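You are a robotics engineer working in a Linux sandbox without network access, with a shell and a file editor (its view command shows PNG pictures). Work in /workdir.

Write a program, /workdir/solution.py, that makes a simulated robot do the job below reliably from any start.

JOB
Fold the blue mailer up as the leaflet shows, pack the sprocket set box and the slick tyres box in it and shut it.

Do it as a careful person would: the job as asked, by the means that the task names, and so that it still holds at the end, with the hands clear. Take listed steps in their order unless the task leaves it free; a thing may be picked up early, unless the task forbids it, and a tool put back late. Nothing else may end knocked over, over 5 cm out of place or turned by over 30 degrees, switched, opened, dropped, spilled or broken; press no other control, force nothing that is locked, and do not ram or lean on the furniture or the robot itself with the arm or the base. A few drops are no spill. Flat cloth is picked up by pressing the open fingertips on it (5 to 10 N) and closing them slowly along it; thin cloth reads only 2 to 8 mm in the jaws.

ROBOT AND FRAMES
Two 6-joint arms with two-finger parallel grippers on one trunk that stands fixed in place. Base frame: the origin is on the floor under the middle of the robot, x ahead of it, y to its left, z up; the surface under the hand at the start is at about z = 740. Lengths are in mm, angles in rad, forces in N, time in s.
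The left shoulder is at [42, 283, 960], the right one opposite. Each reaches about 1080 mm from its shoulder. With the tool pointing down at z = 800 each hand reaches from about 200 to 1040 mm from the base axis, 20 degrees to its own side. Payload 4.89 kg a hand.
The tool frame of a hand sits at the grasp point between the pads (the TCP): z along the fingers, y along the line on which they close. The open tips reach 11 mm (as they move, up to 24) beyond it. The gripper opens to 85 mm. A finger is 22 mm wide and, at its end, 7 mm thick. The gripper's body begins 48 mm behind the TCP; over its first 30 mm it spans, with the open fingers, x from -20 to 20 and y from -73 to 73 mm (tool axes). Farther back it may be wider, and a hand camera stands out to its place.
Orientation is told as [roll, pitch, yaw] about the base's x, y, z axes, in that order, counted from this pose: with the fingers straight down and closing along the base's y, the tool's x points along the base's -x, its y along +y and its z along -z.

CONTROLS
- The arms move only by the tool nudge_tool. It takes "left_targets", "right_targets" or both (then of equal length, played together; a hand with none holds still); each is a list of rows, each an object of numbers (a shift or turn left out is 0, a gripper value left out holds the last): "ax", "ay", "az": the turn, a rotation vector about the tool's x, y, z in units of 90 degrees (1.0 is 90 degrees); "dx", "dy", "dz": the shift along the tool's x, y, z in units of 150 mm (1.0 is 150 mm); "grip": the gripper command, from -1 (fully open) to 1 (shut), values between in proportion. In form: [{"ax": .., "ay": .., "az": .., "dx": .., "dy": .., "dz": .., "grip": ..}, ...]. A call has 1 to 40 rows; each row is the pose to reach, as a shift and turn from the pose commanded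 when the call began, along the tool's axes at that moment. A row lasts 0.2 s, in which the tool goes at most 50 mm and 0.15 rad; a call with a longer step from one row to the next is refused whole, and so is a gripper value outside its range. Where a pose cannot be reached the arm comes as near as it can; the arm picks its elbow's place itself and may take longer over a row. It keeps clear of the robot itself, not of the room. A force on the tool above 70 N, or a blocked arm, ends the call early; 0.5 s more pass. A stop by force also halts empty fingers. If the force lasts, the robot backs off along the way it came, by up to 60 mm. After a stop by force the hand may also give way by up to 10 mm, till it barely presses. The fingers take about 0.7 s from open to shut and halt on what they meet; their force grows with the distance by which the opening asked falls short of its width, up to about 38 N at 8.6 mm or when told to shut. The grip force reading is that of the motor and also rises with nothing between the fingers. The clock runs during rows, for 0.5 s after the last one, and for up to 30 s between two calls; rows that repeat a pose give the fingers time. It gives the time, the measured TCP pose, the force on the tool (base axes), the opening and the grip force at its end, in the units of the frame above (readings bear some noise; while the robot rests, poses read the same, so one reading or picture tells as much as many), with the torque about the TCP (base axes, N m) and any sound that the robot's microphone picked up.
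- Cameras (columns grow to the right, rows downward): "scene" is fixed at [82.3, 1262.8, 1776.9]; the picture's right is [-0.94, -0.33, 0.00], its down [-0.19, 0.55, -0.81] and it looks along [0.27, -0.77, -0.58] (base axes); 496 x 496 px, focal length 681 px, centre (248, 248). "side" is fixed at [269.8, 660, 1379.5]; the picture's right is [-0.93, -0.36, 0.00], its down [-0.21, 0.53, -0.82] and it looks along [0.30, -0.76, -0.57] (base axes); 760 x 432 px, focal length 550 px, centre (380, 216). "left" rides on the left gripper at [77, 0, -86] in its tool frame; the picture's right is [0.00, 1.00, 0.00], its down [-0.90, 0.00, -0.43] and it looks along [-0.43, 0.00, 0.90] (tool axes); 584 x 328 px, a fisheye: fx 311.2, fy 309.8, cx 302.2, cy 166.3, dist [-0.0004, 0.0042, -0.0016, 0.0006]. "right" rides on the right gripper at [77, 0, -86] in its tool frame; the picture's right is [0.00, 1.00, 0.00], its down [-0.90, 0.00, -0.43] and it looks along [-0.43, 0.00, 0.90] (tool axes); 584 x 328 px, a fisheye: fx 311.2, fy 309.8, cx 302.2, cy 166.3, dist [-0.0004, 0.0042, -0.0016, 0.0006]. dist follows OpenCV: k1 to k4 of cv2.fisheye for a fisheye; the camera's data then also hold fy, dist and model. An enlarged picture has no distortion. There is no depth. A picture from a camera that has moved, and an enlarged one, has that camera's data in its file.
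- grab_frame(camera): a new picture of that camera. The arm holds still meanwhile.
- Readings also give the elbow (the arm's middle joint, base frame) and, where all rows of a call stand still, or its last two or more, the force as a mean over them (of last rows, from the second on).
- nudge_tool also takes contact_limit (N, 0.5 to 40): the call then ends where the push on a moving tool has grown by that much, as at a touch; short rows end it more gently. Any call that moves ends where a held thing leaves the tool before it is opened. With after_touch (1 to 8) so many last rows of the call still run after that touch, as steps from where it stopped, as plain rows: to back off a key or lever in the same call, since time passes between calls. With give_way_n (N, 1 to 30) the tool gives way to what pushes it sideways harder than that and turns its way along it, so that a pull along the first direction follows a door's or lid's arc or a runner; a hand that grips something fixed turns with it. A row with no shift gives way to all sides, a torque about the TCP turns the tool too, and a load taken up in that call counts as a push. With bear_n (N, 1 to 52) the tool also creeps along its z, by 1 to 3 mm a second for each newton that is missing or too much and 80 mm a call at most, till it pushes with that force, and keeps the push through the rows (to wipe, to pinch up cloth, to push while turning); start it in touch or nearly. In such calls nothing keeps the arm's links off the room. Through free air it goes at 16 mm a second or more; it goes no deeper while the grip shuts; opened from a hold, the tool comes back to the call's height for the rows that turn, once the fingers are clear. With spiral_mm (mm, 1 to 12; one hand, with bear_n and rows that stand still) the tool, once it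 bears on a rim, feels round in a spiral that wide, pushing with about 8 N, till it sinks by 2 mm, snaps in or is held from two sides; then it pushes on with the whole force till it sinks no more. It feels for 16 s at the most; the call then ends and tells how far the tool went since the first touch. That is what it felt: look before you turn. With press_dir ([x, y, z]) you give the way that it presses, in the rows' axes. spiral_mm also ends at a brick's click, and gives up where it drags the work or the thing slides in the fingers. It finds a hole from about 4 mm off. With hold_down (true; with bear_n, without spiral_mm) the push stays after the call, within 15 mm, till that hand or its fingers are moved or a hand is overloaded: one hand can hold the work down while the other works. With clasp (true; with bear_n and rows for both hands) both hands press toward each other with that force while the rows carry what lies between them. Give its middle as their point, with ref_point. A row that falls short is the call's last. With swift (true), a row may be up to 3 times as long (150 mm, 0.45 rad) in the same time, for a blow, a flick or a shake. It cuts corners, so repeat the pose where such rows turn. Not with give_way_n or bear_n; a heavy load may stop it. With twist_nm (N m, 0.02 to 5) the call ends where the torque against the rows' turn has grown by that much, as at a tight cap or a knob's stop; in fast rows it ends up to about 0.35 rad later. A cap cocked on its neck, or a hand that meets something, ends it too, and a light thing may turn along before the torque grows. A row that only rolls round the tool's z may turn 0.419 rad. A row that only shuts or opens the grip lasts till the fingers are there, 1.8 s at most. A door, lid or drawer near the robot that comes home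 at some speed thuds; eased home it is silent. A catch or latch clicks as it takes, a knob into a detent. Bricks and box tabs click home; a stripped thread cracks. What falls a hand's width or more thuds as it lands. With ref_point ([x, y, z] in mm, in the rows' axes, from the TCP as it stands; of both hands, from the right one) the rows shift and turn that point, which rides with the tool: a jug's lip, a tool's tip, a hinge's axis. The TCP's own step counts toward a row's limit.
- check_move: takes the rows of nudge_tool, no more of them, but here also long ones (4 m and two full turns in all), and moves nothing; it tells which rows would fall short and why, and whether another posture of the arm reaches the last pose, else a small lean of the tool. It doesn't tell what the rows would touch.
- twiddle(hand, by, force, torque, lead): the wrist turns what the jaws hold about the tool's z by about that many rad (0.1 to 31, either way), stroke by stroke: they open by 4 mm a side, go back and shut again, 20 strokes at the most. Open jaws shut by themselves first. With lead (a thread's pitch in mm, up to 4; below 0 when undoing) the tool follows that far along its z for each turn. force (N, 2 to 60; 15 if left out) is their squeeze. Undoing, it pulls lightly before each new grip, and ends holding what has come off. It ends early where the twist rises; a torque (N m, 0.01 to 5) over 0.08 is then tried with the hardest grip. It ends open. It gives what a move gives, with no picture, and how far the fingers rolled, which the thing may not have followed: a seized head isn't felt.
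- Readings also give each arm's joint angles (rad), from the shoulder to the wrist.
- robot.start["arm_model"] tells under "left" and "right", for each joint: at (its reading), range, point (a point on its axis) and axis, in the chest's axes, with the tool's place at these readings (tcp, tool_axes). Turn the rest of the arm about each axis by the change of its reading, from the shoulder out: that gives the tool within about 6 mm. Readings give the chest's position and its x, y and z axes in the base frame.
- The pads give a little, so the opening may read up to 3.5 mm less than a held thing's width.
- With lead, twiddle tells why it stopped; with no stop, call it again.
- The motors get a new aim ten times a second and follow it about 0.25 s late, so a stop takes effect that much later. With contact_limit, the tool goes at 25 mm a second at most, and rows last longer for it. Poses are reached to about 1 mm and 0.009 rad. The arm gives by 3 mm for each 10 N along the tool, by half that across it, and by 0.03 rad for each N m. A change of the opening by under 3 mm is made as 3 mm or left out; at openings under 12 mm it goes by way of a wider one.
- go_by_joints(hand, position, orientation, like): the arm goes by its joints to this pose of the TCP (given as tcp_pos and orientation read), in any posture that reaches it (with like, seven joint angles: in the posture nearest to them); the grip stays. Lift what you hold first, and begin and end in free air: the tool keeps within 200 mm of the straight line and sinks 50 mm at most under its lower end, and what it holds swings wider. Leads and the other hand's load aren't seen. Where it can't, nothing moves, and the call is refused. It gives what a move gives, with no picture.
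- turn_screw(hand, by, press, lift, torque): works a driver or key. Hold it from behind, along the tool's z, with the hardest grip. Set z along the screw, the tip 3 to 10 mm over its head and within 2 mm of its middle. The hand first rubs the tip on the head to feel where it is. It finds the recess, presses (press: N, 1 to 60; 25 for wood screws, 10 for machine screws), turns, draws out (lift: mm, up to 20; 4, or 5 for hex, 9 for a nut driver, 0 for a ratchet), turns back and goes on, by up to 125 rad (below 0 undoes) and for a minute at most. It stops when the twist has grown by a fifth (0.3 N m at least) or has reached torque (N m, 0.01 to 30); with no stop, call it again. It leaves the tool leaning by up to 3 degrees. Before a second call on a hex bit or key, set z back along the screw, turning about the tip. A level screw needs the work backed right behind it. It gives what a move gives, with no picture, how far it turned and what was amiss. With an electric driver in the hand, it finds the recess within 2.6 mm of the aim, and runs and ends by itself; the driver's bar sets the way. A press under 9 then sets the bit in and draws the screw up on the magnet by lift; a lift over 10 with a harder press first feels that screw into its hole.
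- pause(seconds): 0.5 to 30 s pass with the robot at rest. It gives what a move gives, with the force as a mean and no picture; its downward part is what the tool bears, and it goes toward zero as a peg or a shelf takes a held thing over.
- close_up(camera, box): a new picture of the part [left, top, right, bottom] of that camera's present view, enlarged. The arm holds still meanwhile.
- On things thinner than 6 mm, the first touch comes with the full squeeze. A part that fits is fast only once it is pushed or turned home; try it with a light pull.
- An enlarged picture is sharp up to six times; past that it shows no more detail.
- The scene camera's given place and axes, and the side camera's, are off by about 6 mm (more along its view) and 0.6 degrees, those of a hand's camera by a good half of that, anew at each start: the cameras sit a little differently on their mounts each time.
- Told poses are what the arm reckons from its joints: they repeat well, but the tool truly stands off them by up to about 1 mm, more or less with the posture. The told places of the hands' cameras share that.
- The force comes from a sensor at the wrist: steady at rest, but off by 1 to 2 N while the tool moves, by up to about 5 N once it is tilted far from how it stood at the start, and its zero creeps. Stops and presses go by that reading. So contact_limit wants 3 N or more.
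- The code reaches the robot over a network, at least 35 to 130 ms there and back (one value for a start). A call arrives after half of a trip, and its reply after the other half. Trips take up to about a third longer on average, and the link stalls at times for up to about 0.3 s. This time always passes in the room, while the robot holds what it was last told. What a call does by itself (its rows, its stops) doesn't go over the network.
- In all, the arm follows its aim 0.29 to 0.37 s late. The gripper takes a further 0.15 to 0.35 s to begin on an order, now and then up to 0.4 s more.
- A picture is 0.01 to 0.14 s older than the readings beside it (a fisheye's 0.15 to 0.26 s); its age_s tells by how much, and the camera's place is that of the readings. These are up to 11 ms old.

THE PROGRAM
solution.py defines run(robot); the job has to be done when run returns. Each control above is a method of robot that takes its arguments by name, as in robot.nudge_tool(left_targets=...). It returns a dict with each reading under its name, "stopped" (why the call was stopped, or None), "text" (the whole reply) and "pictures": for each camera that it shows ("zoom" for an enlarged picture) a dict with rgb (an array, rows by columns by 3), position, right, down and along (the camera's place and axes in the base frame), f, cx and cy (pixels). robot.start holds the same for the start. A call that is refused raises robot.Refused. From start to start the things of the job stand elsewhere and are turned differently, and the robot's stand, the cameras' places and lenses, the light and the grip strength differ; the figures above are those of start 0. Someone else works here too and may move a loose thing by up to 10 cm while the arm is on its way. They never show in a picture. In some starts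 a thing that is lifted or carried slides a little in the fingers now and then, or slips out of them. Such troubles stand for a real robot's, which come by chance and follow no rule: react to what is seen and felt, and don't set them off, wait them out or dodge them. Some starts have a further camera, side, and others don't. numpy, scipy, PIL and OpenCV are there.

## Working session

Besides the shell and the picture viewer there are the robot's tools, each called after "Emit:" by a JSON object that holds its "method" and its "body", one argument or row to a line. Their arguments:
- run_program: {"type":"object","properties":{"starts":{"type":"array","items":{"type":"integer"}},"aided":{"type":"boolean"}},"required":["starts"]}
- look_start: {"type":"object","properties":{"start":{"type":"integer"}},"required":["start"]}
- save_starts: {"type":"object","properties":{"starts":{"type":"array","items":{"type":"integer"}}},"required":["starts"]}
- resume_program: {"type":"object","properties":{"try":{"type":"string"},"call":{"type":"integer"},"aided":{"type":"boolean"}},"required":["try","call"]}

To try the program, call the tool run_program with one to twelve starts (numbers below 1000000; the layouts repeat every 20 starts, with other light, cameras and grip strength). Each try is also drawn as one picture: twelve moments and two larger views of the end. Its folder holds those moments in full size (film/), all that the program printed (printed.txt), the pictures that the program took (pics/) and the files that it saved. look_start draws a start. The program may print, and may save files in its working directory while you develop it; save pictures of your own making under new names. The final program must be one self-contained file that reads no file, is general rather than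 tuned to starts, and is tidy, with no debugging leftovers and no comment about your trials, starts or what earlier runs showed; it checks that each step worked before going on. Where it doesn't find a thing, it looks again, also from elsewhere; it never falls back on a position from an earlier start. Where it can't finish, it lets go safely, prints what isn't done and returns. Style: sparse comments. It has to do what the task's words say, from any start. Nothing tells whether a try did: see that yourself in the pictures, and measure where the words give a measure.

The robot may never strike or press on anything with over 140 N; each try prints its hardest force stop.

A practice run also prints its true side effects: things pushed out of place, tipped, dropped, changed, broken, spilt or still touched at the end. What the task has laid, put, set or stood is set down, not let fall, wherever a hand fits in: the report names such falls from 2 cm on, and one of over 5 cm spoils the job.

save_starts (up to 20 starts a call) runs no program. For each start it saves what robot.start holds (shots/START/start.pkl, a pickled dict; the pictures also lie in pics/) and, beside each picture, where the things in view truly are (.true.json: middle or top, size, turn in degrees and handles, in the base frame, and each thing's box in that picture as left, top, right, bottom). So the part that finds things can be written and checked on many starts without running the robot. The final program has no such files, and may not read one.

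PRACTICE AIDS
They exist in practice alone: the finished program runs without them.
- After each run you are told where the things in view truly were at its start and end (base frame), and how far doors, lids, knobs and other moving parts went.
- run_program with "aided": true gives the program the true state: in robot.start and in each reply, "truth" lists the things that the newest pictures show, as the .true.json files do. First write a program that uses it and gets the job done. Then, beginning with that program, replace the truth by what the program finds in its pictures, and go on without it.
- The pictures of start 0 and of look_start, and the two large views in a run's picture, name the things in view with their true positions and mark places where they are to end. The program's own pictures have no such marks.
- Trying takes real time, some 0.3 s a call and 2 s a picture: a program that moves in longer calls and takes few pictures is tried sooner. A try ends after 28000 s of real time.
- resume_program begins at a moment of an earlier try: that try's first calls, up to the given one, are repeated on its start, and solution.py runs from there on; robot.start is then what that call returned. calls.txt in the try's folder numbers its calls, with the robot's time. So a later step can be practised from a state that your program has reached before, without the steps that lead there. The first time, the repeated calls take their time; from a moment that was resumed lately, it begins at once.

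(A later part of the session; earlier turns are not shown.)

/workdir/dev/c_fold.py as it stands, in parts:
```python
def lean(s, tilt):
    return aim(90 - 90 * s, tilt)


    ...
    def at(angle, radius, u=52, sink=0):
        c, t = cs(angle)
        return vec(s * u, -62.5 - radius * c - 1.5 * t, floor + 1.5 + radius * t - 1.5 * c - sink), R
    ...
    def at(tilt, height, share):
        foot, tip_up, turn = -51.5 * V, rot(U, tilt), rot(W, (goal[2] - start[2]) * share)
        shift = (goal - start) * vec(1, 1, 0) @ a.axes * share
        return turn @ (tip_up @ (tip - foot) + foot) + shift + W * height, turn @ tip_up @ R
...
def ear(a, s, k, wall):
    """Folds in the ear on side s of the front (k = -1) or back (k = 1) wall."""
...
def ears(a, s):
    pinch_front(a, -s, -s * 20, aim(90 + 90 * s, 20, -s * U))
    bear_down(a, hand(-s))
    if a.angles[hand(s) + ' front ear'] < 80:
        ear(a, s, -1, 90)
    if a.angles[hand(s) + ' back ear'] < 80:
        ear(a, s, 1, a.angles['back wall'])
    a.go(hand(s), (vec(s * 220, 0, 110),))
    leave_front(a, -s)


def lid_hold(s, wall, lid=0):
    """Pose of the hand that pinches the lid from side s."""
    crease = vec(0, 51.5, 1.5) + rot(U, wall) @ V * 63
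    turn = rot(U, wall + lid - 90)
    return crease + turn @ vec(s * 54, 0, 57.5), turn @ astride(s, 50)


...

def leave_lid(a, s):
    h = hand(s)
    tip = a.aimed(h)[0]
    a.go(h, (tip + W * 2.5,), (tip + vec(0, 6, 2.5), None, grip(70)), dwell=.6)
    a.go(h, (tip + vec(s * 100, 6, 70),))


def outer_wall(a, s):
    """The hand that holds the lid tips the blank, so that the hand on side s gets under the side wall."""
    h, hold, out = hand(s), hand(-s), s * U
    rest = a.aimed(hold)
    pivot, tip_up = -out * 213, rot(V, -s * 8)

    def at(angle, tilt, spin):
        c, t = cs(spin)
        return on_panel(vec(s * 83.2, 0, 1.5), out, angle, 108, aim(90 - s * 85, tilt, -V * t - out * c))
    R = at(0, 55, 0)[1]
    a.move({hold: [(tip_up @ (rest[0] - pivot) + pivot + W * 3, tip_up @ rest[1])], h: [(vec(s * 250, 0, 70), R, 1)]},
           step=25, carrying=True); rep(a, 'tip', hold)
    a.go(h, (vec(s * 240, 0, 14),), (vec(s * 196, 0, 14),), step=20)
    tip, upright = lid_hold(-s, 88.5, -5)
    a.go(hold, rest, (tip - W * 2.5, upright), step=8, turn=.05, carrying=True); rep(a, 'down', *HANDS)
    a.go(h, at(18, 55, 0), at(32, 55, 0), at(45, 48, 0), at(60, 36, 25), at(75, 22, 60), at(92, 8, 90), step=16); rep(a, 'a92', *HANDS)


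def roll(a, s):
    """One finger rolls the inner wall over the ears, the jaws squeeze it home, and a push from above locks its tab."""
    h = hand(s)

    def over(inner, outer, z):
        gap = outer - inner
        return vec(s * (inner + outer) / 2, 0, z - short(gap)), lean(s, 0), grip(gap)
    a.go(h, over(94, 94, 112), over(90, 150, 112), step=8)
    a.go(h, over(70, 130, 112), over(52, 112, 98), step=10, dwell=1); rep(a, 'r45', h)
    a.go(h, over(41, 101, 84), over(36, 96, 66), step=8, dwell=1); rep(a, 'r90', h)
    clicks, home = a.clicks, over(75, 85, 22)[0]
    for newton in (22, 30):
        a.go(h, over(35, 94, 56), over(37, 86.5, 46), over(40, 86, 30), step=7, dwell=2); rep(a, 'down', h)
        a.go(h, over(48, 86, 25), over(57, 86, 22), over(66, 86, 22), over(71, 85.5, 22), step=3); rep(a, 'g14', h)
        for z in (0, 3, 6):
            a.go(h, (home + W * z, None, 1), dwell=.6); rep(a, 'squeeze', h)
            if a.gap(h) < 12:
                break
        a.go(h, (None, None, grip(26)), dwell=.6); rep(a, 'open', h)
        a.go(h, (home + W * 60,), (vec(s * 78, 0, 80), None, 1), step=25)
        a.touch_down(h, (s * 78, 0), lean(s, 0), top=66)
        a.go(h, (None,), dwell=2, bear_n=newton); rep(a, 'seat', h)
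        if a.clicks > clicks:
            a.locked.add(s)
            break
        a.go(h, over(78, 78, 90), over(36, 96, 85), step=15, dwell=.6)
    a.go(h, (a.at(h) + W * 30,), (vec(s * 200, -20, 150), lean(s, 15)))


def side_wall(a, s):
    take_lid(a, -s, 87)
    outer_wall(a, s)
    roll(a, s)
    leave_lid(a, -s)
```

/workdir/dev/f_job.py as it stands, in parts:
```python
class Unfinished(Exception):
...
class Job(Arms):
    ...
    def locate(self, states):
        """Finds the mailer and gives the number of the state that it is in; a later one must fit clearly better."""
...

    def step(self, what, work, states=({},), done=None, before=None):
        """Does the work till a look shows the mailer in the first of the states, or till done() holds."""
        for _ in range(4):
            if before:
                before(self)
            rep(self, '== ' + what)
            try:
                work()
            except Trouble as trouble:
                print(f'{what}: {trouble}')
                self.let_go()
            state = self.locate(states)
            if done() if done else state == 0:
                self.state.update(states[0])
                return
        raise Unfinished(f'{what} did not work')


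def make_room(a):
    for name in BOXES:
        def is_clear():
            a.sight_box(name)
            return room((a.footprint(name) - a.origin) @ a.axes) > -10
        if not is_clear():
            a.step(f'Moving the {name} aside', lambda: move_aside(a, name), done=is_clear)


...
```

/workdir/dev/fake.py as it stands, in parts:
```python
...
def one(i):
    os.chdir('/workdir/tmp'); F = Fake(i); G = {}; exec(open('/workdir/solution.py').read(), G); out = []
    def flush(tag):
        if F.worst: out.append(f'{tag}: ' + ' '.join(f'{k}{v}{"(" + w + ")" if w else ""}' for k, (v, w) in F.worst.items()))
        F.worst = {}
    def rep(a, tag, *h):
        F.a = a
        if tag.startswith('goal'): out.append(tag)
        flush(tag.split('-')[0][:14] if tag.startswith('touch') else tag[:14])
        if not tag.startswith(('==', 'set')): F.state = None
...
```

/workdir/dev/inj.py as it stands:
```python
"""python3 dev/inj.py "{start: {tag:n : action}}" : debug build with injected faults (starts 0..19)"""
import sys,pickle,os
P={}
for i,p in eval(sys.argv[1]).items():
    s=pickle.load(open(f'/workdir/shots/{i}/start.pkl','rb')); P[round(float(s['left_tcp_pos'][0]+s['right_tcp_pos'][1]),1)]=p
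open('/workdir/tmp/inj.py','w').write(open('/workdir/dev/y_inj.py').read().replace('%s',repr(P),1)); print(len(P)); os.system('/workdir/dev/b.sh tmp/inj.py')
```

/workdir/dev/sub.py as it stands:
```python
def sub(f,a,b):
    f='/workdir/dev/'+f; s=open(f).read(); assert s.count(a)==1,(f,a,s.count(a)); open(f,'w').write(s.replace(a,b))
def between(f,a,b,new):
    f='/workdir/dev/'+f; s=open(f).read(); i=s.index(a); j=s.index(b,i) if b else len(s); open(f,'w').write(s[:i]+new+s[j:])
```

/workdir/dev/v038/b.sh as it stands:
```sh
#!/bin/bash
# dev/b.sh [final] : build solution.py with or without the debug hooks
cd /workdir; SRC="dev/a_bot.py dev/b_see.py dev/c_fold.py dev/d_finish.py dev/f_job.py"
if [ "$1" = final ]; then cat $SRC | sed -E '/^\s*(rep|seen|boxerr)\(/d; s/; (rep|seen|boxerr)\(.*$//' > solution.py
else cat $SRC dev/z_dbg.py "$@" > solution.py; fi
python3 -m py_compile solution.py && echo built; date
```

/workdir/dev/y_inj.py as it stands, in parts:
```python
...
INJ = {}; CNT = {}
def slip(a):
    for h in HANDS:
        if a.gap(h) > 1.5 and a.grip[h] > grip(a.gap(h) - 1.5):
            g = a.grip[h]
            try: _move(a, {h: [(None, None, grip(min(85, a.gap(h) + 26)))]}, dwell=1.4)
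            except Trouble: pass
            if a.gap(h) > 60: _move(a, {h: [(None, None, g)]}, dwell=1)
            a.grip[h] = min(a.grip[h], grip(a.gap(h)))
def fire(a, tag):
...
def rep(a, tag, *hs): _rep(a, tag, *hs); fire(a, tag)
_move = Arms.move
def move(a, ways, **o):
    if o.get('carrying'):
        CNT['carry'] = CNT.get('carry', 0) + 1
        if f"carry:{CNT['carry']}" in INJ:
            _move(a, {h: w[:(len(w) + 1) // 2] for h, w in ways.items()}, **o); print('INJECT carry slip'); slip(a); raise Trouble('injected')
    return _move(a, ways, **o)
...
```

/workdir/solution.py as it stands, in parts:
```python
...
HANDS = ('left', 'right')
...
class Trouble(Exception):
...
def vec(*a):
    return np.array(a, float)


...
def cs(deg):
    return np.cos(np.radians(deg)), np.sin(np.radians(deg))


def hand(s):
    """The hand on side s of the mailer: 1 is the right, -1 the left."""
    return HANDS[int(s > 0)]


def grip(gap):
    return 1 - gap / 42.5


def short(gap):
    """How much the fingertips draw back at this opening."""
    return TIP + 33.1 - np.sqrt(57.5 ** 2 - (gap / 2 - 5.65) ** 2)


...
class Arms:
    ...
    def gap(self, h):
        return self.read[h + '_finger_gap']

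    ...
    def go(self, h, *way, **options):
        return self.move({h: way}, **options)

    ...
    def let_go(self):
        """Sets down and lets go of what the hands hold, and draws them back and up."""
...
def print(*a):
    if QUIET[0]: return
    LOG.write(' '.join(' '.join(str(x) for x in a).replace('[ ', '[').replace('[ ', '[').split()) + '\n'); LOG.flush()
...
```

```bash
cd /workdir && python3 - <<'E'
exec(open('dev/sub.py').read())
between('f_job.py','    def step(self','\n\ndef make_room','''    def step(self, what, work, states=({},), done=None, before=None):
        """Repeats the work till done() holds or, without that, till it went smoothly and left the first of the states."""
        for _ in range(4):
            if before:
                before(self)
            rep(self, '== ' + what)
            smooth = True
            try:
                work()
            except Trouble as trouble:
                print(f'{what}: {trouble}')
                self.let_go()
                smooth = False
            assumed = self.pose
            state = self.locate(states)
            if done() if done else smooth and state == 0 and np.abs(self.pose - assumed).max() < 15:
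                self.state.update(states[0])
                return
        raise Unfinished(f'{what} did not work')
''')
sub('c_fold.py',"""    if a.angles[hand(s) + ' front ear'] < 80:
        ear(a, s, -1, 90)
    if a.angles[hand(s) + ' back ear'] < 80:
        ear(a, s, 1, a.angles['back wall'])
""","""    ear(a, s, -1, 90)
    ear(a, s, 1, a.angles['back wall'])
""")
between('c_fold.py','def roll(a, s):',"    clicks, home",'''def over(s, inner, outer, z, tilt=0):
    """Way point with the jaws across side wall s, the outer fingertip at u = outer and height z."""
    gap, R, (c, t) = outer - inner, lean(s, tilt), cs(tilt)
    return vec(s * (outer - c * gap / 2), 0, z + t * gap / 2) + R[:, 2] * short(gap), R, grip(gap)


def roll(a, s):
    """One finger rolls the inner wall over the ears."""
    h = hand(s)
    a.go(h, over(s, 94, 94, 112), over(s, 90, 150, 112), step=8)
    a.go(h, over(s, 70, 130, 112), over(s, 52, 112, 98), step=10, dwell=1); rep(a, 'r45', h)
    a.go(h, over(s, 41, 101, 84), over(s, 36, 96, 66), step=8, dwell=1); rep(a, 'r90', h)


def raise_again(a, s):
    """Stands up a side wall that was rolled before and has sprung open."""
    h = hand(s)
    a.go(h, over(s, 100, 180, 100, 40), over(s, 70, 150, 38, 40))
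    a.go(h, over(s, 7, 87, 42, 40), over(s, 34, 89, 56), step=8); rep(a, 'again', *HANDS)


def lock(a, s):
    """The jaws squeeze the inner wall home, and a push from above makes its tab click."""
    h = hand(s)
''')
s=open('dev/c_fold.py').read(); i=s.index('    clicks, home'); j=s.index('def side_wall')
s=s[:i]+s[i:j].replace('over(','over(s, ')+s[j:]; open('dev/c_fold.py','w').write(s)
sub('c_fold.py',"""    tip, upright = lid_hold(-s, 88.5, -5)
    a.go(hold, rest, (tip - W * 2.5, upright), step=8, turn=.05, carrying=True); rep(a, 'down', *HANDS)
""","""    stand_lid(a, -s, rest); rep(a, 'down', *HANDS)
""")
sub('c_fold.py',"""def leave_lid(a, s):""","""def stand_lid(a, s, *by_way_of):
    \"\"\"Holds the back wall upright and the lid leaning back, so that a side wall can pass the ear and the wing.\"\"\"
    tip, R = lid_hold(s, 88.5, -5)
    a.go(hand(s), *by_way_of, (tip - W * 2.5, R), step=8, turn=.05, carrying=True)


def leave_lid(a, s):""")
sub('c_fold.py',"""    outer_wall(a, s)
    roll(a, s)
""","""    if a.angles[hand(s) + ' wall top'] < 20:
        outer_wall(a, s)
        roll(a, s)
    else:
        stand_lid(a, -s)
        raise_again(a, s)
    lock(a, s)
""")
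sub('y_inj.py','a.gap(h) + 26','a.gap(h) + (26 if a.gap(h) < 20 else 9)')
sub('y_inj.py',"""            if a.gap(h) > 60: _move(a, {h: [(None, None, g)]}, dwell=1)
""","""            if a.gap(h) > 50 and a.at(h)[2] > 50: _move(a, {h: [(None, None, g)]}, dwell=1)
""")
sub('y_inj.py',"""    if o.get('carrying'):
        CNT['carry'] = CNT.get('carry', 0) + 1
""","""    if o.get('carrying') and any(a.gap(h) > 30 for h in ways):
        CNT['box'] = CNT.get('box', 0) + 1; f = INJ.get(f"box:{CNT['box']}")
        if f:
            rows = a.rows(ways, o['step'], .13); _move(a, {h: r[:round(len(r) * f)] for h, r in rows.items()}, **o); print('INJECT box slip', *[a.at(h) for h in ways]); slip(a); raise Trouble('injected')
    elif o.get('carrying'):
        CNT['carry'] = CNT.get('carry', 0) + 1
""")
E
sed -n '/^def lock/,$p' dev/c_fold.py; dev/b.sh; python3 - <<'E'
import re
s=open('/workdir/solution.py').read()
s=s.replace("if a.angles[hand(s) + ' wall top'] < 20:","if False:")
open('/workdir/solution.py','w').write(s)
E
python3 dev/fake.py 0 5 10 13 18 | cut -c1-600
```

```text
def lock(a, s):
    """The jaws squeeze the inner wall home, and a push from above makes its tab click."""
    h = hand(s)
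    clicks, home = a.clicks, over(s, 75, 85, 22)[0]
    for newton in (22, 30):
        a.go(h, over(s, 35, 94, 56), over(s, 37, 86.5, 46), over(s, 40, 86, 30), step=7, dwell=2); rep(a, 'down', h)
        a.go(h, over(s, 48, 86, 25), over(s, 57, 86, 22), over(s, 66, 86, 22), over(s, 71, 85.5, 22), step=3); rep(a, 'g14', h)
        for z in (0, 3, 6):
            a.go(h, (home + W * z, None, 1), dwell=.6); rep(a, 'squeeze', h)
            if a.gap(h) < 12:
                break
        a.go(h, (None, None, grip(26)), dwell=.6); rep(a, 'open', h)
        a.go(h, (home + W * 60,), (vec(s * 78, 0, 80), None, 1), step=25)
        a.touch_down(h, (s * 78, 0), lean(s, 0), top=66)
        a.go(h, (None,), dwell=2, bear_n=newton); rep(a, 'seat', h)
        if a.clicks > clicks:
            a.locked.add(s)
            break
        a.go(h, over(s, 78, 78, 90), over(s, 36, 96, 85), step=15, dwell=.6)
    a.go(h, (a.at(h) + W * 30,), (vec(s * 200, -20, 150), lean(s, 15)))


def side_wall(a, s):
    take_lid(a, -s, 87)
    if a.angles[hand(s) + ' wall top'] < 20:
        outer_wall(a, s)
        roll(a, s)
    else:
        stand_lid(a, -s)
        raise_again(a, s)
    lock(a, s)
    leave_lid(a, -s)
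built
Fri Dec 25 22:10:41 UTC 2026
== 0 t463 n193 goal[405. -20. -90.]; ear: lJ0.23(q3); ear: rJ0.17(q3); ear: rE14(cou-/slick); released: lM7(pad-/RIW); released: rM7(pad+/LIW); The mailer is folded, packed and shut.
== 5 t463 n193 goal[514.   0. -90.]; released: lM7(pad-/RIW); released: rM7(pad+/LIW); The mailer is folded, packed and shut.
== 10 t463 n193 goal[545. -55. -90.]; ear: lE14(drv+/sproc); released: lM7(pad-/RIW); released: rM7(pad+/LIW); The mailer is folded, packed and shut.
== 13 t463 n193 goal[430. -15. -90.]; ear: rJ0.24(q3); released: lM7(pad-/RIW); released: rM7(pad+/LIW); The mailer is folded, packed and shut.
== 18 t462 n193 goal[560. -55. -90.]; ear: lE11(drv+/sproc); released: lM7(pad-/RIW); released: rM7(pad+/LIW); The mailer is folded, packed and shut.
```

```bash
cd /workdir && python3 - <<'E'
import re
exec(open('dev/sub.py').read())
s=open('dev/c_fold.py').read()
s=re.sub(r'over\(s, ([\d.]+), ([\d.]+), ',lambda m:f'over(s, {m[2]}, {float(m[2])-float(m[1]):g}, ',s)
open('dev/c_fold.py','w').write(s)
sub('c_fold.py','''def over(s, inner, outer, z, tilt=0):''','''def over(s, outer, gap, z, tilt=0):''')
sub('c_fold.py','''    gap, R, (c, t) = outer - inner, lean(s, tilt), cs(tilt)''','''    R, (c, t) = lean(s, tilt), cs(tilt)''')
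E
grep -n 'over(' dev/c_fold.py | cut -c1-170; python3 dev/inj.py "{3:{'g14:2':'x'}, 5:{'squeeze:1':'x','box:3':.3,'box:6':.3}, 9:{'g14:1':'x','box:2':.7}, 8:{'confirm:4':(30,40,0),'box:6':.85}, 11:{'box:1':.6,'box:3':.35,'l66:1':'x'}}"
```

```text
226:def over(s, outer, gap, z, tilt=0):
235:    a.go(h, over(s, 94, 0, 112), over(s, 150, 60, 112), step=8)
236:    a.go(h, over(s, 130, 60, 112), over(s, 112, 60, 98), step=10, dwell=1); rep(a, 'r45', h)
237:    a.go(h, over(s, 101, 60, 84), over(s, 96, 60, 66), step=8, dwell=1); rep(a, 'r90', h)
243:    a.go(h, over(s, 180, 80, 100, 40), over(s, 150, 80, 38, 40))
244:    a.go(h, over(s, 87, 80, 42, 40), over(s, 89, 55, 56), step=8); rep(a, 'again', *HANDS)
250:    clicks, home = a.clicks, over(s, 85, 10, 22)[0]
252:        a.go(h, over(s, 94, 59, 56), over(s, 86.5, 49.5, 46), over(s, 86, 46, 30), step=7, dwell=2); rep(a, 'down', h)
253:        a.go(h, over(s, 86, 38, 25), over(s, 86, 29, 22), over(s, 86, 20, 22), over(s, 85.5, 14.5, 22), step=3); rep(a, 'g14', h)
265:        a.go(h, over(s, 78, 0, 90), over(s, 96, 60, 85), step=15, dwell=.6)
built
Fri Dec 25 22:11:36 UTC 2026
5
```

Emit:
{"method": "run_program", "body": {
  "starts": [3,5,9,8,11],
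  "aided": true
}}

```text
start 3: the program ran to its end; ended at 573 s after 269 calls; force stops 0; side effects: none; picture: runs/042_start3/film.png
truly, at the start (base frame, mm): blue mailer middle [460.0, 57.0, 741.0], turned -100.0 degrees; sprocket set box middle [528.0, 359.0, 749.0], turned 138.0 degrees; blue mailer inside top [464.0, 56.0, 743.0], turned -100.0 degrees; slick tyres box middle [587.0, -302.0, 749.0], turned -169.0 degrees; blue mailer left inner wall middle [491.0, 238.0, 741.0], turned to -0.0 degrees (shut 90.0, open 0.0); blue mailer right back ear middle [523.0, -58.0, 741.0], turned to 0.0 degrees (shut 90.0, open 0.0); blue mailer right inner wall middle [429.0, -124.0, 741.0], turned to -0.0 degrees (shut 90.0, open 0.0); blue mailer right lid wing middle [606.0, -64.0, 741.0], turned to 0.0 degrees (shut 90.0, open 0.0); blue mailer right wall top middle [435.0, -91.0, 741.0], turned to -0.0 degrees (shut 90.0, open 0.0); blue mailer left wall top middle [485.0, 205.0, 741.0], turned to -0.0 degrees (shut 90.0, open 0.0); blue mailer right outer wall middle [441.0, -57.0, 741.0], turned to -0.0 degrees (shut 90.0, open 0.0); blue mailer left outer wall middle [479.0, 170.0, 741.0], turned to -0.0 degrees (shut 90.0, open 0.0); blue mailer left back ear middle [558.0, 144.0, 741.0], turned to 0.0 degrees (shut 90.0, open 0.0); blue mailer back wall middle [542.0, 43.0, 741.0], turned to -0.0 degrees (shut 90.0, open 0.0); blue mailer left front ear middle [397.0, 172.0, 741.0], turned to -0.0 degrees (shut 90.0, open 0.0); blue mailer lid middle [622.0, 29.0, 741.0], turned to -0.0 degrees (shut 90.0, open 0.0)
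truly, at the end (base frame, mm): blue mailer middle [459.0, 2.0, 741.0], turned -92.0 degrees; sprocket set box middle [467.0, -34.0, 752.0], turned 179.0 degrees; blue mailer inside top [463.0, 2.0, 743.0], turned -92.0 degrees; slick tyres box middle [467.0, 36.0, 752.0], turned 179.0 degrees; blue mailer left wall top middle [461.0, 82.0, 804.0], turned to 94.0 degrees (shut 90.0, open 0.0); blue mailer right wall top middle [456.0, -78.0, 804.0], turned to 92.9 degrees (shut 90.0, open 0.0); blue mailer right back ear middle [484.0, -79.0, 771.0], turned to 89.5 degrees (shut 90.0, open 0.0); blue mailer left outer wall middle [461.0, 85.0, 773.0], turned to 89.6 degrees (shut 90.0, open 0.0); blue mailer left back ear middle [489.0, 81.0, 771.0], turned to 89.9 degrees (shut 90.0, open 0.0); blue mailer right outer wall middle [456.0, -82.0, 773.0], turned to 89.6 degrees (shut 90.0, open 0.0); blue mailer left lid wing middle [462.0, 73.0, 779.0], turned to 92.7 degrees (shut 90.0, open 0.0); blue mailer right lid wing middle [458.0, -69.0, 779.0], turned to 93.7 degrees (shut 90.0, open 0.0); blue mailer left inner wall middle [461.0, 78.0, 773.0], turned to 85.3 degrees (shut 90.0, open 0.0); blue mailer right inner wall middle [456.0, -75.0, 774.0], turned to 86.4 degrees (shut 90.0, open 0.0); blue mailer left front ear middle [432.0, 83.0, 772.0], turned to 89.7 degrees (shut 90.0, open 0.0); blue mailer right front ear middle [427.0, -77.0, 772.0], turned to 89.4 degrees (shut 90.0, open 0.0)
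truly, parts that move: blue mailer left inner wall turns from 90 (shut) to 0 (open) degrees: -0 at the start, -0 to 108.3 on the way, 85.3 at the end; blue mailer right back ear turns from 90 (shut) to 0 (open) degrees: 0 at the start, -19.7 to 151.9 on the way, 89.5 at the end; blue mailer right inner wall turns from 90 (shut) to 0 (open) degrees: -0 at the start, -0 to 109.8 on the way, 86.4 at the end; blue mailer right lid wing turns from 90 (shut) to 0 (open) degrees: 0 at the start, -0.2 to 161.4 on the way, 93.7 at the end; blue mailer right wall top turns from 90 (shut) to 0 (open) degrees: -0 at the start, -0 to 98.4 on the way, 92.9 at the end; blue mailer left wall top turns from 90 (shut) to 0 (open) degrees: -0 at the start, -1 to 96.3 on the way, 94 at the end; blue mailer right outer wall turns from 90 (shut) to 0 (open) degrees: -0 at the start, -0 to 90.4 on the way, 89.6 at the end; blue mailer left outer wall turns from 90 (shut) to 0 (open) degrees: -0 at the start, -0 to 90.4 on the way, 89.6 at the end

start 5: the program ran to its end; ended at 607 s after 283 calls; force stops 0; side effects: sprocket set box was let fall 4 cm into its place; picture: runs/042_start5/film.png
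truly, at the start (base frame, mm): blue mailer middle [534.0, 90.0, 741.0], turned -112.0 degrees; sprocket set box middle [636.0, 382.0, 749.0], turned -43.0 degrees; blue mailer inside top [538.0, 89.0, 743.0], turned -112.0 degrees; slick tyres box middle [626.0, -325.0, 749.0], turned 13.0 degrees; blue mailer right back ear middle [571.0, -36.0, 741.0], turned to 0.0 degrees (shut 90.0, open 0.0); blue mailer right inner wall middle [465.0, -80.0, 741.0], turned to -0.0 degrees (shut 90.0, open 0.0); blue mailer right wall top middle [478.0, -49.0, 741.0], turned to -0.0 degrees (shut 90.0, open 0.0); blue mailer left inner wall middle [603.0, 260.0, 741.0], turned to -0.0 degrees (shut 90.0, open 0.0); blue mailer right outer wall middle [491.0, -16.0, 741.0], turned to -0.0 degrees (shut 90.0, open 0.0); blue mailer right lid wing middle [650.0, -60.0, 741.0], turned to 0.0 degrees (shut 90.0, open 0.0); blue mailer left wall top middle [591.0, 229.0, 741.0], turned to -0.0 degrees (shut 90.0, open 0.0); blue mailer left outer wall middle [577.0, 197.0, 741.0], turned to -0.0 degrees (shut 90.0, open 0.0); blue mailer back wall middle [611.0, 59.0, 741.0], turned to -0.0 degrees (shut 90.0, open 0.0); blue mailer left back ear middle [648.0, 154.0, 741.0], turned to 0.0 degrees (shut 90.0, open 0.0); blue mailer right front ear middle [420.0, 26.0, 741.0], turned to -0.0 degrees (shut 90.0, open 0.0); blue mailer lid middle [686.0, 28.0, 741.0], turned to -0.0 degrees (shut 90.0, open 0.0)
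truly, at the end (base frame, mm): blue mailer middle [529.0, -3.0, 741.0], turned -91.0 degrees; sprocket set box middle [530.0, -38.0, 752.0], turned 1.0 degrees; blue mailer inside top [533.0, -3.0, 743.0], turned -91.0 degrees; slick tyres box middle [537.0, 32.0, 752.0], turned 0.0 degrees; blue mailer right wall top middle [528.0, -83.0, 804.0], turned to 94.2 degrees (shut 90.0, open 0.0); blue mailer left wall top middle [530.0, 78.0, 804.0], turned to 93.5 degrees (shut 90.0, open 0.0); blue mailer right back ear middle [556.0, -83.0, 771.0], turned to 89.5 degrees (shut 90.0, open 0.0); blue mailer right outer wall middle [528.0, -86.0, 773.0], turned to 89.6 degrees (shut 90.0, open 0.0); blue mailer right lid wing middle [530.0, -73.0, 779.0], turned to 94.4 degrees (shut 90.0, open 0.0); blue mailer left back ear middle [558.0, 77.0, 771.0], turned to 89.8 degrees (shut 90.0, open 0.0); blue mailer left outer wall middle [530.0, 81.0, 773.0], turned to 89.6 degrees (shut 90.0, open 0.0); blue mailer left lid wing middle [531.0, 68.0, 779.0], turned to 93.9 degrees (shut 90.0, open 0.0); blue mailer right inner wall middle [528.0, -79.0, 773.0], turned to 85.1 degrees (shut 90.0, open 0.0); blue mailer left inner wall middle [530.0, 74.0, 773.0], turned to 85.8 degrees (shut 90.0, open 0.0); blue mailer right front ear middle [499.0, -82.0, 772.0], turned to 89.4 degrees (shut 90.0, open 0.0); blue mailer left front ear middle [501.0, 78.0, 772.0], turned to 89.8 degrees (shut 90.0, open 0.0)
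truly, parts that move: blue mailer right back ear turns from 90 (shut) to 0 (open) degrees: 0 at the start, -18.9 to 153.1 on the way, 89.5 at the end; blue mailer right inner wall turns from 90 (shut) to 0 (open) degrees: -0 at the start, -0 to 109 on the way, 85.1 at the end; blue mailer right wall top turns from 90 (shut) to 0 (open) degrees: -0 at the start, -0 to 98.5 on the way, 94.2 at the end; blue mailer left inner wall turns from 90 (shut) to 0 (open) degrees: -0 at the start, -0 to 107.7 on the way, 85.8 at the end; blue mailer right outer wall turns from 90 (shut) to 0 (open) degrees: -0 at the start, -0 to 90.4 on the way, 89.6 at the end; blue mailer right lid wing turns from 90 (shut) to 0 (open) degrees: 0 at the start, -0.1 to 162.9 on the way, 94.4 at the end; blue mailer left wall top turns from 90 (shut) to 0 (open) degrees: -0 at the start, -1.6 to 97.8 on the way, 93.5 at the end; blue mailer left outer wall turns from 90 (shut) to 0 (open) degrees: -0 at the start, -0.1 to 90.5 on the way, 89.6 at the end

start 9: the program ran to its end; ended at 629 s after 284 calls; force stops 0; side effects: none; picture: runs/042_start9/film.png
truly, at the start (base frame, mm): blue mailer middle [417.0, 36.0, 741.0], turned -96.0 degrees; sprocket set box middle [529.0, 348.0, 749.0], turned 32.0 degrees; blue mailer inside top [421.0, 36.0, 743.0], turned -96.0 degrees; slick tyres box middle [518.0, -338.0, 749.0], turned -150.0 degrees; mailer leaflet middle [837.0, -64.0, 873.0], turned -92.0 degrees; blue mailer left lid wing middle [590.0, 114.0, 741.0], turned to 0.0 degrees (shut 90.0, open 0.0); blue mailer right lid wing middle [571.0, -75.0, 741.0], turned to 0.0 degrees (shut 90.0, open 0.0); blue mailer left back ear middle [508.0,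 130.0, 741.0], turned to 0.0 degrees (shut 90.0, open 0.0); blue mailer left inner wall middle [435.0, 219.0, 741.0], turned to -0.0 degrees (shut 90.0, open 0.0); orange club t-shirt middle [615.0, -634.0, 773.0], its own corners (two of the hem, then the upper outer ends) [[549.0, -637.0, 741.0], [605.0, -639.0, 741.0], [643.0, -733.0, 741.0], [557.0, -556.0, 746.0]], the middle of its top edge [697.0, -640.0, 742.0], 20% lying open; blue mailer left wall top middle [432.0, 186.0, 741.0], turned to -0.0 degrees (shut 90.0, open 0.0); blue mailer right back ear middle [488.0, -74.0, 741.0], turned to 0.0 degrees (shut 90.0, open 0.0); blue mailer left outer wall middle [428.0, 151.0, 741.0], turned to -0.0 degrees (shut 90.0, open 0.0); blue mailer tuck flap middle [658.0, 12.0, 741.0], turned to -0.0 degrees (shut 90.0, open 0.0); blue mailer lid middle [580.0, 20.0, 741.0], turned to -0.0 degrees (shut 90.0, open 0.0); blue mailer right inner wall middle [398.0, -146.0, 741.0], turned to -0.0 degrees (shut 90.0, open 0.0)
truly, at the end (base frame, mm): blue mailer middle [404.0, 2.0, 741.0], turned -95.0 degrees; sprocket set box middle [411.0, -33.0, 752.0], turned -5.0 degrees; blue mailer inside top [408.0, 2.0, 743.0], turned -95.0 degrees; slick tyres box middle [415.0, 37.0, 752.0], turned 175.0 degrees; blue mailer left wall top middle [412.0, 82.0, 804.0], turned to 93.9 degrees (shut 90.0, open 0.0); blue mailer right wall top middle [397.0, -78.0, 804.0], turned to 93.7 degrees (shut 90.0, open 0.0); blue mailer right back ear middle [425.0, -80.0, 771.0], turned to 89.5 degrees (shut 90.0, open 0.0); blue mailer left outer wall middle [412.0, 85.0, 773.0], turned to 89.6 degrees (shut 90.0, open 0.0); blue mailer left back ear middle [440.0, 79.0, 771.0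], turned to 89.9 degrees (shut 90.0, open 0.0); blue mailer left lid wing middle [412.0, 72.0, 779.0], turned to 93.8 degrees (shut 90.0, open 0.0); blue mailer right outer wall middle [396.0, -81.0, 773.0], turned to 89.6 degrees (shut 90.0, open 0.0); blue mailer right lid wing middle [399.0, -68.0, 779.0], turned to 93.5 degrees (shut 90.0, open 0.0); blue mailer left inner wall middle [411.0, 78.0, 773.0], turned to 85.4 degrees (shut 90.0, open 0.0); blue mailer right inner wall middle [397.0, -74.0, 773.0], turned to 85.7 degrees (shut 90.0, open 0.0); blue mailer left front ear middle [383.0, 84.0, 772.0], turned to 89.8 degrees (shut 90.0, open 0.0); blue mailer right front ear middle [368.0, -75.0, 772.0], turned to 89.4 degrees (shut 90.0, open 0.0)
truly, parts that move: blue mailer left lid wing turns from 90 (shut) to 0 (open) degrees: 0 at the start, -0.1 to 162 on the way, 93.8 at the end; blue mailer right lid wing turns from 90 (shut) to 0 (open) degrees: 0 at the start, -0.5 to 161.1 on the way, 93.5 at the end; blue mailer left back ear turns from 90 (shut) to 0 (open) degrees: 0 at the start, -17.7 to 159.7 on the way, 89.9 at the end; blue mailer left inner wall turns from 90 (shut) to 0 (open) degrees: -0 at the start, -0 to 108.2 on the way, 85.4 at the end; blue mailer left wall top turns from 90 (shut) to 0 (open) degrees: -0 at the start, -1.5 to 97.8 on the way, 93.9 at the end; blue mailer right back ear turns from 90 (shut) to 0 (open) degrees: 0 at the start, -17.7 to 154.1 on the way, 89.5 at the end; blue mailer left outer wall turns from 90 (shut) to 0 (open) degrees: -0 at the start, -0.1 to 90.5 on the way, 89.6 at the end; blue mailer tuck flap turns from 90 (shut) to 0 (open) degrees: -0 at the start, -0 to 122.9 on the way, 88.1 at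 the end

start 8: the program ran to its end; ended at 592 s after 268 calls; force stops 1, the hardest at 77 N; side effects: none; picture: runs/042_start8/film.png
truly, at the start (base frame, mm): blue mailer middle [533.0, -76.0, 741.0], turned -116.0 degrees; sprocket set box middle [668.0, 300.0, 749.0], turned 177.0 degrees; blue mailer inside top [537.0, -78.0, 743.0], turned -116.0 degrees; slick tyres box middle [655.0, -363.0, 749.0], turned -95.0 degrees; blue mailer left inner wall middle [612.0, 90.0, 741.0], turned to -0.0 degrees (shut 90.0, open 0.0); blue mailer left wall top middle [598.0, 59.0, 741.0], turned to -0.0 degrees (shut 90.0, open 0.0); blue mailer right lid wing middle [640.0, -233.0, 741.0], turned to 0.0 degrees (shut 90.0, open 0.0); blue mailer right back ear middle [562.0, -204.0, 741.0], turned to 0.0 degrees (shut 90.0, open 0.0); blue mailer right inner wall middle [454.0, -242.0, 741.0], turned to -0.0 degrees (shut 90.0, open 0.0); blue mailer left outer wall middle [583.0, 28.0, 741.0], turned to -0.0 degrees (shut 90.0, open 0.0); blue mailer right wall top middle [468.0, -211.0, 741.0], turned to -0.0 degrees (shut 90.0, open 0.0); blue mailer left front ear middle [504.0, 52.0, 741.0], turned to -0.0 degrees (shut 90.0, open 0.0); blue mailer right outer wall middle [483.0, -180.0, 741.0], turned to -0.0 degrees (shut 90.0, open 0.0); blue mailer left back ear middle [651.0, -19.0, 741.0], turned to 0.0 degrees (shut 90.0, open 0.0); blue mailer lid middle [681.0, -147.0, 741.0], turned to -0.0 degrees (shut 90.0, open 0.0); blue mailer back wall middle [608.0, -112.0, 741.0], turned to -0.0 degrees (shut 90.0, open 0.0)
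truly, at the end (base frame, mm): blue mailer middle [539.0, 22.0, 741.0], turned -95.0 degrees; sprocket set box middle [547.0, -13.0, 752.0], turned 176.0 degrees; blue mailer inside top [543.0, 22.0, 743.0], turned -95.0 degrees; slick tyres box middle [550.0, 56.0, 752.0], turned -4.0 degrees; blue mailer left wall top middle [546.0, 102.0, 804.0], turned to 94.0 degrees (shut 90.0, open 0.0); blue mailer right wall top middle [533.0, -58.0, 804.0], turned to 92.8 degrees (shut 90.0, open 0.0); blue mailer left outer wall middle [546.0, 105.0, 773.0], turned to 89.6 degrees (shut 90.0, open 0.0); blue mailer right back ear middle [561.0, -60.0, 771.0], turned to 89.5 degrees (shut 90.0, open 0.0); blue mailer left lid wing middle [547.0, 92.0, 779.0], turned to 92.7 degrees (shut 90.0, open 0.0); blue mailer left back ear middle [574.0, 99.0, 771.0], turned to 89.5 degrees (shut 90.0, open 0.0); blue mailer right outer wall middle [533.0, -61.0, 773.0], turned to 89.6 degrees (shut 90.0, open 0.0); blue mailer left inner wall middle [546.0, 98.0, 773.0], turned to 85.3 degrees (shut 90.0, open 0.0); blue mailer right lid wing middle [535.0, -48.0, 779.0], turned to 94.4 degrees (shut 90.0, open 0.0); blue mailer right inner wall middle [533.0, -54.0, 774.0], turned to 86.6 degrees (shut 90.0, open 0.0); blue mailer left front ear middle [517.0, 104.0, 772.0], turned to 89.7 degrees (shut 90.0, open 0.0); blue mailer right front ear middle [504.0, -55.0, 772.0], turned to 89.5 degrees (shut 90.0, open 0.0)
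truly, parts that move: blue mailer left inner wall turns from 90 (shut) to 0 (open) degrees: -0 at the start, -0 to 110 on the way, 85.3 at the end; blue mailer left wall top turns from 90 (shut) to 0 (open) degrees: -0 at the start, -1.5 to 97.4 on the way, 94 at the end; blue mailer right lid wing turns from 90 (shut) to 0 (open) degrees: 0 at the start, -0.3 to 163 on the way, 94.4 at the end; blue mailer right back ear turns from 90 (shut) to 0 (open) degrees: 0 at the start, -22 to 145.7 on the way, 89.5 at the end; blue mailer right inner wall turns from 90 (shut) to 0 (open) degrees: -0 at the start, -0 to 110.3 on the way, 86.6 at the end; blue mailer left outer wall turns from 90 (shut) to 0 (open) degrees: -0 at the start, -0 to 90.5 on the way, 89.6 at the end; blue mailer right wall top turns from 90 (shut) to 0 (open) degrees: -0 at the start, -0 to 98.2 on the way, 92.8 at the end; blue mailer left front ear turns from 90 (shut) to 0 (open) degrees: -0 at the start, -38.8 to 158.9 on the way, 89.7 at the end

start 11: the program ran to its end; ended at 630 s after 304 calls; force stops 0; side effects: none; picture: runs/042_start11/film.png
truly, at the start (base frame, mm): blue mailer middle [461.0, 38.0, 741.0], turned 175.0 degrees; sprocket set box middle [449.0, 312.0, 749.0], turned -26.0 degrees; blue mailer inside top [461.0, 34.0, 743.0], turned 175.0 degrees; slick tyres box middle [523.0, -304.0, 749.0], turned 178.0 degrees; blue mailer left lid wing middle [540.0, -135.0, 741.0], turned to 0.0 degrees (shut 90.0, open 0.0); blue mailer tuck flap middle [438.0, -203.0, 741.0], turned to -0.0 degrees (shut 90.0, open 0.0); blue mailer lid middle [445.0, -126.0, 741.0], turned to -0.0 degrees (shut 90.0, open 0.0); blue mailer left back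 ear middle [555.0, -53.0, 741.0], turned to 0.0 degrees (shut 90.0, open 0.0); blue mailer left front ear middle [571.0, 109.0, 741.0], turned to -0.0 degrees (shut 90.0, open 0.0); blue mailer front wall middle [469.0, 120.0, 741.0], turned to 0.0 degrees (shut 90.0, open 0.0); blue mailer back wall middle [453.0, -45.0, 741.0], turned to -0.0 degrees (shut 90.0, open 0.0); mailer leaflet middle [840.0, -20.0, 873.0], turned -90.0 degrees; blue mailer left wall top middle [610.0, 24.0, 741.0], turned to -0.0 degrees (shut 90.0, open 0.0); blue mailer left inner wall middle [644.0, 20.0, 741.0], turned to -0.0 degrees (shut 90.0, open 0.0); blue mailer left outer wall middle [576.0, 27.0, 741.0], turned to -0.0 degrees (shut 90.0, open 0.0); blue mailer right lid wing middle [351.0, -117.0, 741.0], turned to 0.0 degrees (shut 90.0, open 0.0)
truly, at the end (base frame, mm): blue mailer middle [407.0, -29.0, 741.0], turned -94.0 degrees; sprocket set box middle [414.0, -63.0, 752.0], turned -3.0 degrees; blue mailer inside top [411.0, -29.0, 743.0], turned -94.0 degrees; slick tyres box middle [416.0, 7.0, 752.0], turned 177.0 degrees; blue mailer left wall top middle [412.0, 51.0, 804.0], turned to 93.6 degrees (shut 90.0, open 0.0); blue mailer right wall top middle [401.0, -109.0, 804.0], turned to 92.9 degrees (shut 90.0, open 0.0); blue mailer right back ear middle [430.0, -110.0, 771.0], turned to 89.5 degrees (shut 90.0, open 0.0); blue mailer left outer wall middle [412.0, 55.0, 773.0], turned to 89.6 degrees (shut 90.0, open 0.0); blue mailer right outer wall middle [401.0, -112.0, 773.0], turned to 89.6 degrees (shut 90.0, open 0.0); blue mailer left back ear middle [440.0, 49.0, 771.0], turned to 89.8 degrees (shut 90.0, open 0.0); blue mailer left lid wing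 middle [413.0, 42.0, 779.0], turned to 92.7 degrees (shut 90.0, open 0.0); blue mailer right lid wing middle [404.0, -99.0, 779.0], turned to 94.8 degrees (shut 90.0, open 0.0); blue mailer left inner wall middle [411.0, 48.0, 773.0], turned to 85.8 degrees (shut 90.0, open 0.0); blue mailer right inner wall middle [402.0, -105.0, 774.0], turned to 86.4 degrees (shut 90.0, open 0.0); blue mailer left front ear middle [382.0, 53.0, 772.0], turned to 89.7 degrees (shut 90.0, open 0.0); blue mailer right front ear middle [372.0, -107.0, 772.0], turned to 89.4 degrees (shut 90.0, open 0.0)
truly, parts that move: blue mailer left lid wing turns from 90 (shut) to 0 (open) degrees: 0 at the start, 0 to 160 on the way, 92.7 at the end; blue mailer tuck flap turns from 90 (shut) to 0 (open) degrees: -0 at the start, -0 to 124.8 on the way, 88.2 at the end; blue mailer lid turns from 90 (shut) to 0 (open) degrees: -0 at the start, -5.1 to 91.5 on the way, 91.4 at the end; blue mailer left back ear turns from 90 (shut) to 0 (open) degrees: 0 at the start, -16.6 to 160.5 on the way, 89.8 at the end; blue mailer left front ear turns from 90 (shut) to 0 (open) degrees: -0 at the start, -47 to 158.2 on the way, 89.7 at the end; blue mailer front wall turns from 90 (shut) to 0 (open) degrees: 0 at the start, 0 to 151.7 on the way, 89.2 at the end; blue mailer back wall turns from 90 (shut) to 0 (open) degrees: -0 at the start, -0 to 143.9 on the way, 90.5 at the end; blue mailer left wall top turns from 90 (shut) to 0 (open) degrees: -0 at the start, -1.5 to 98.4 on the way, 93.6 at the end
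```

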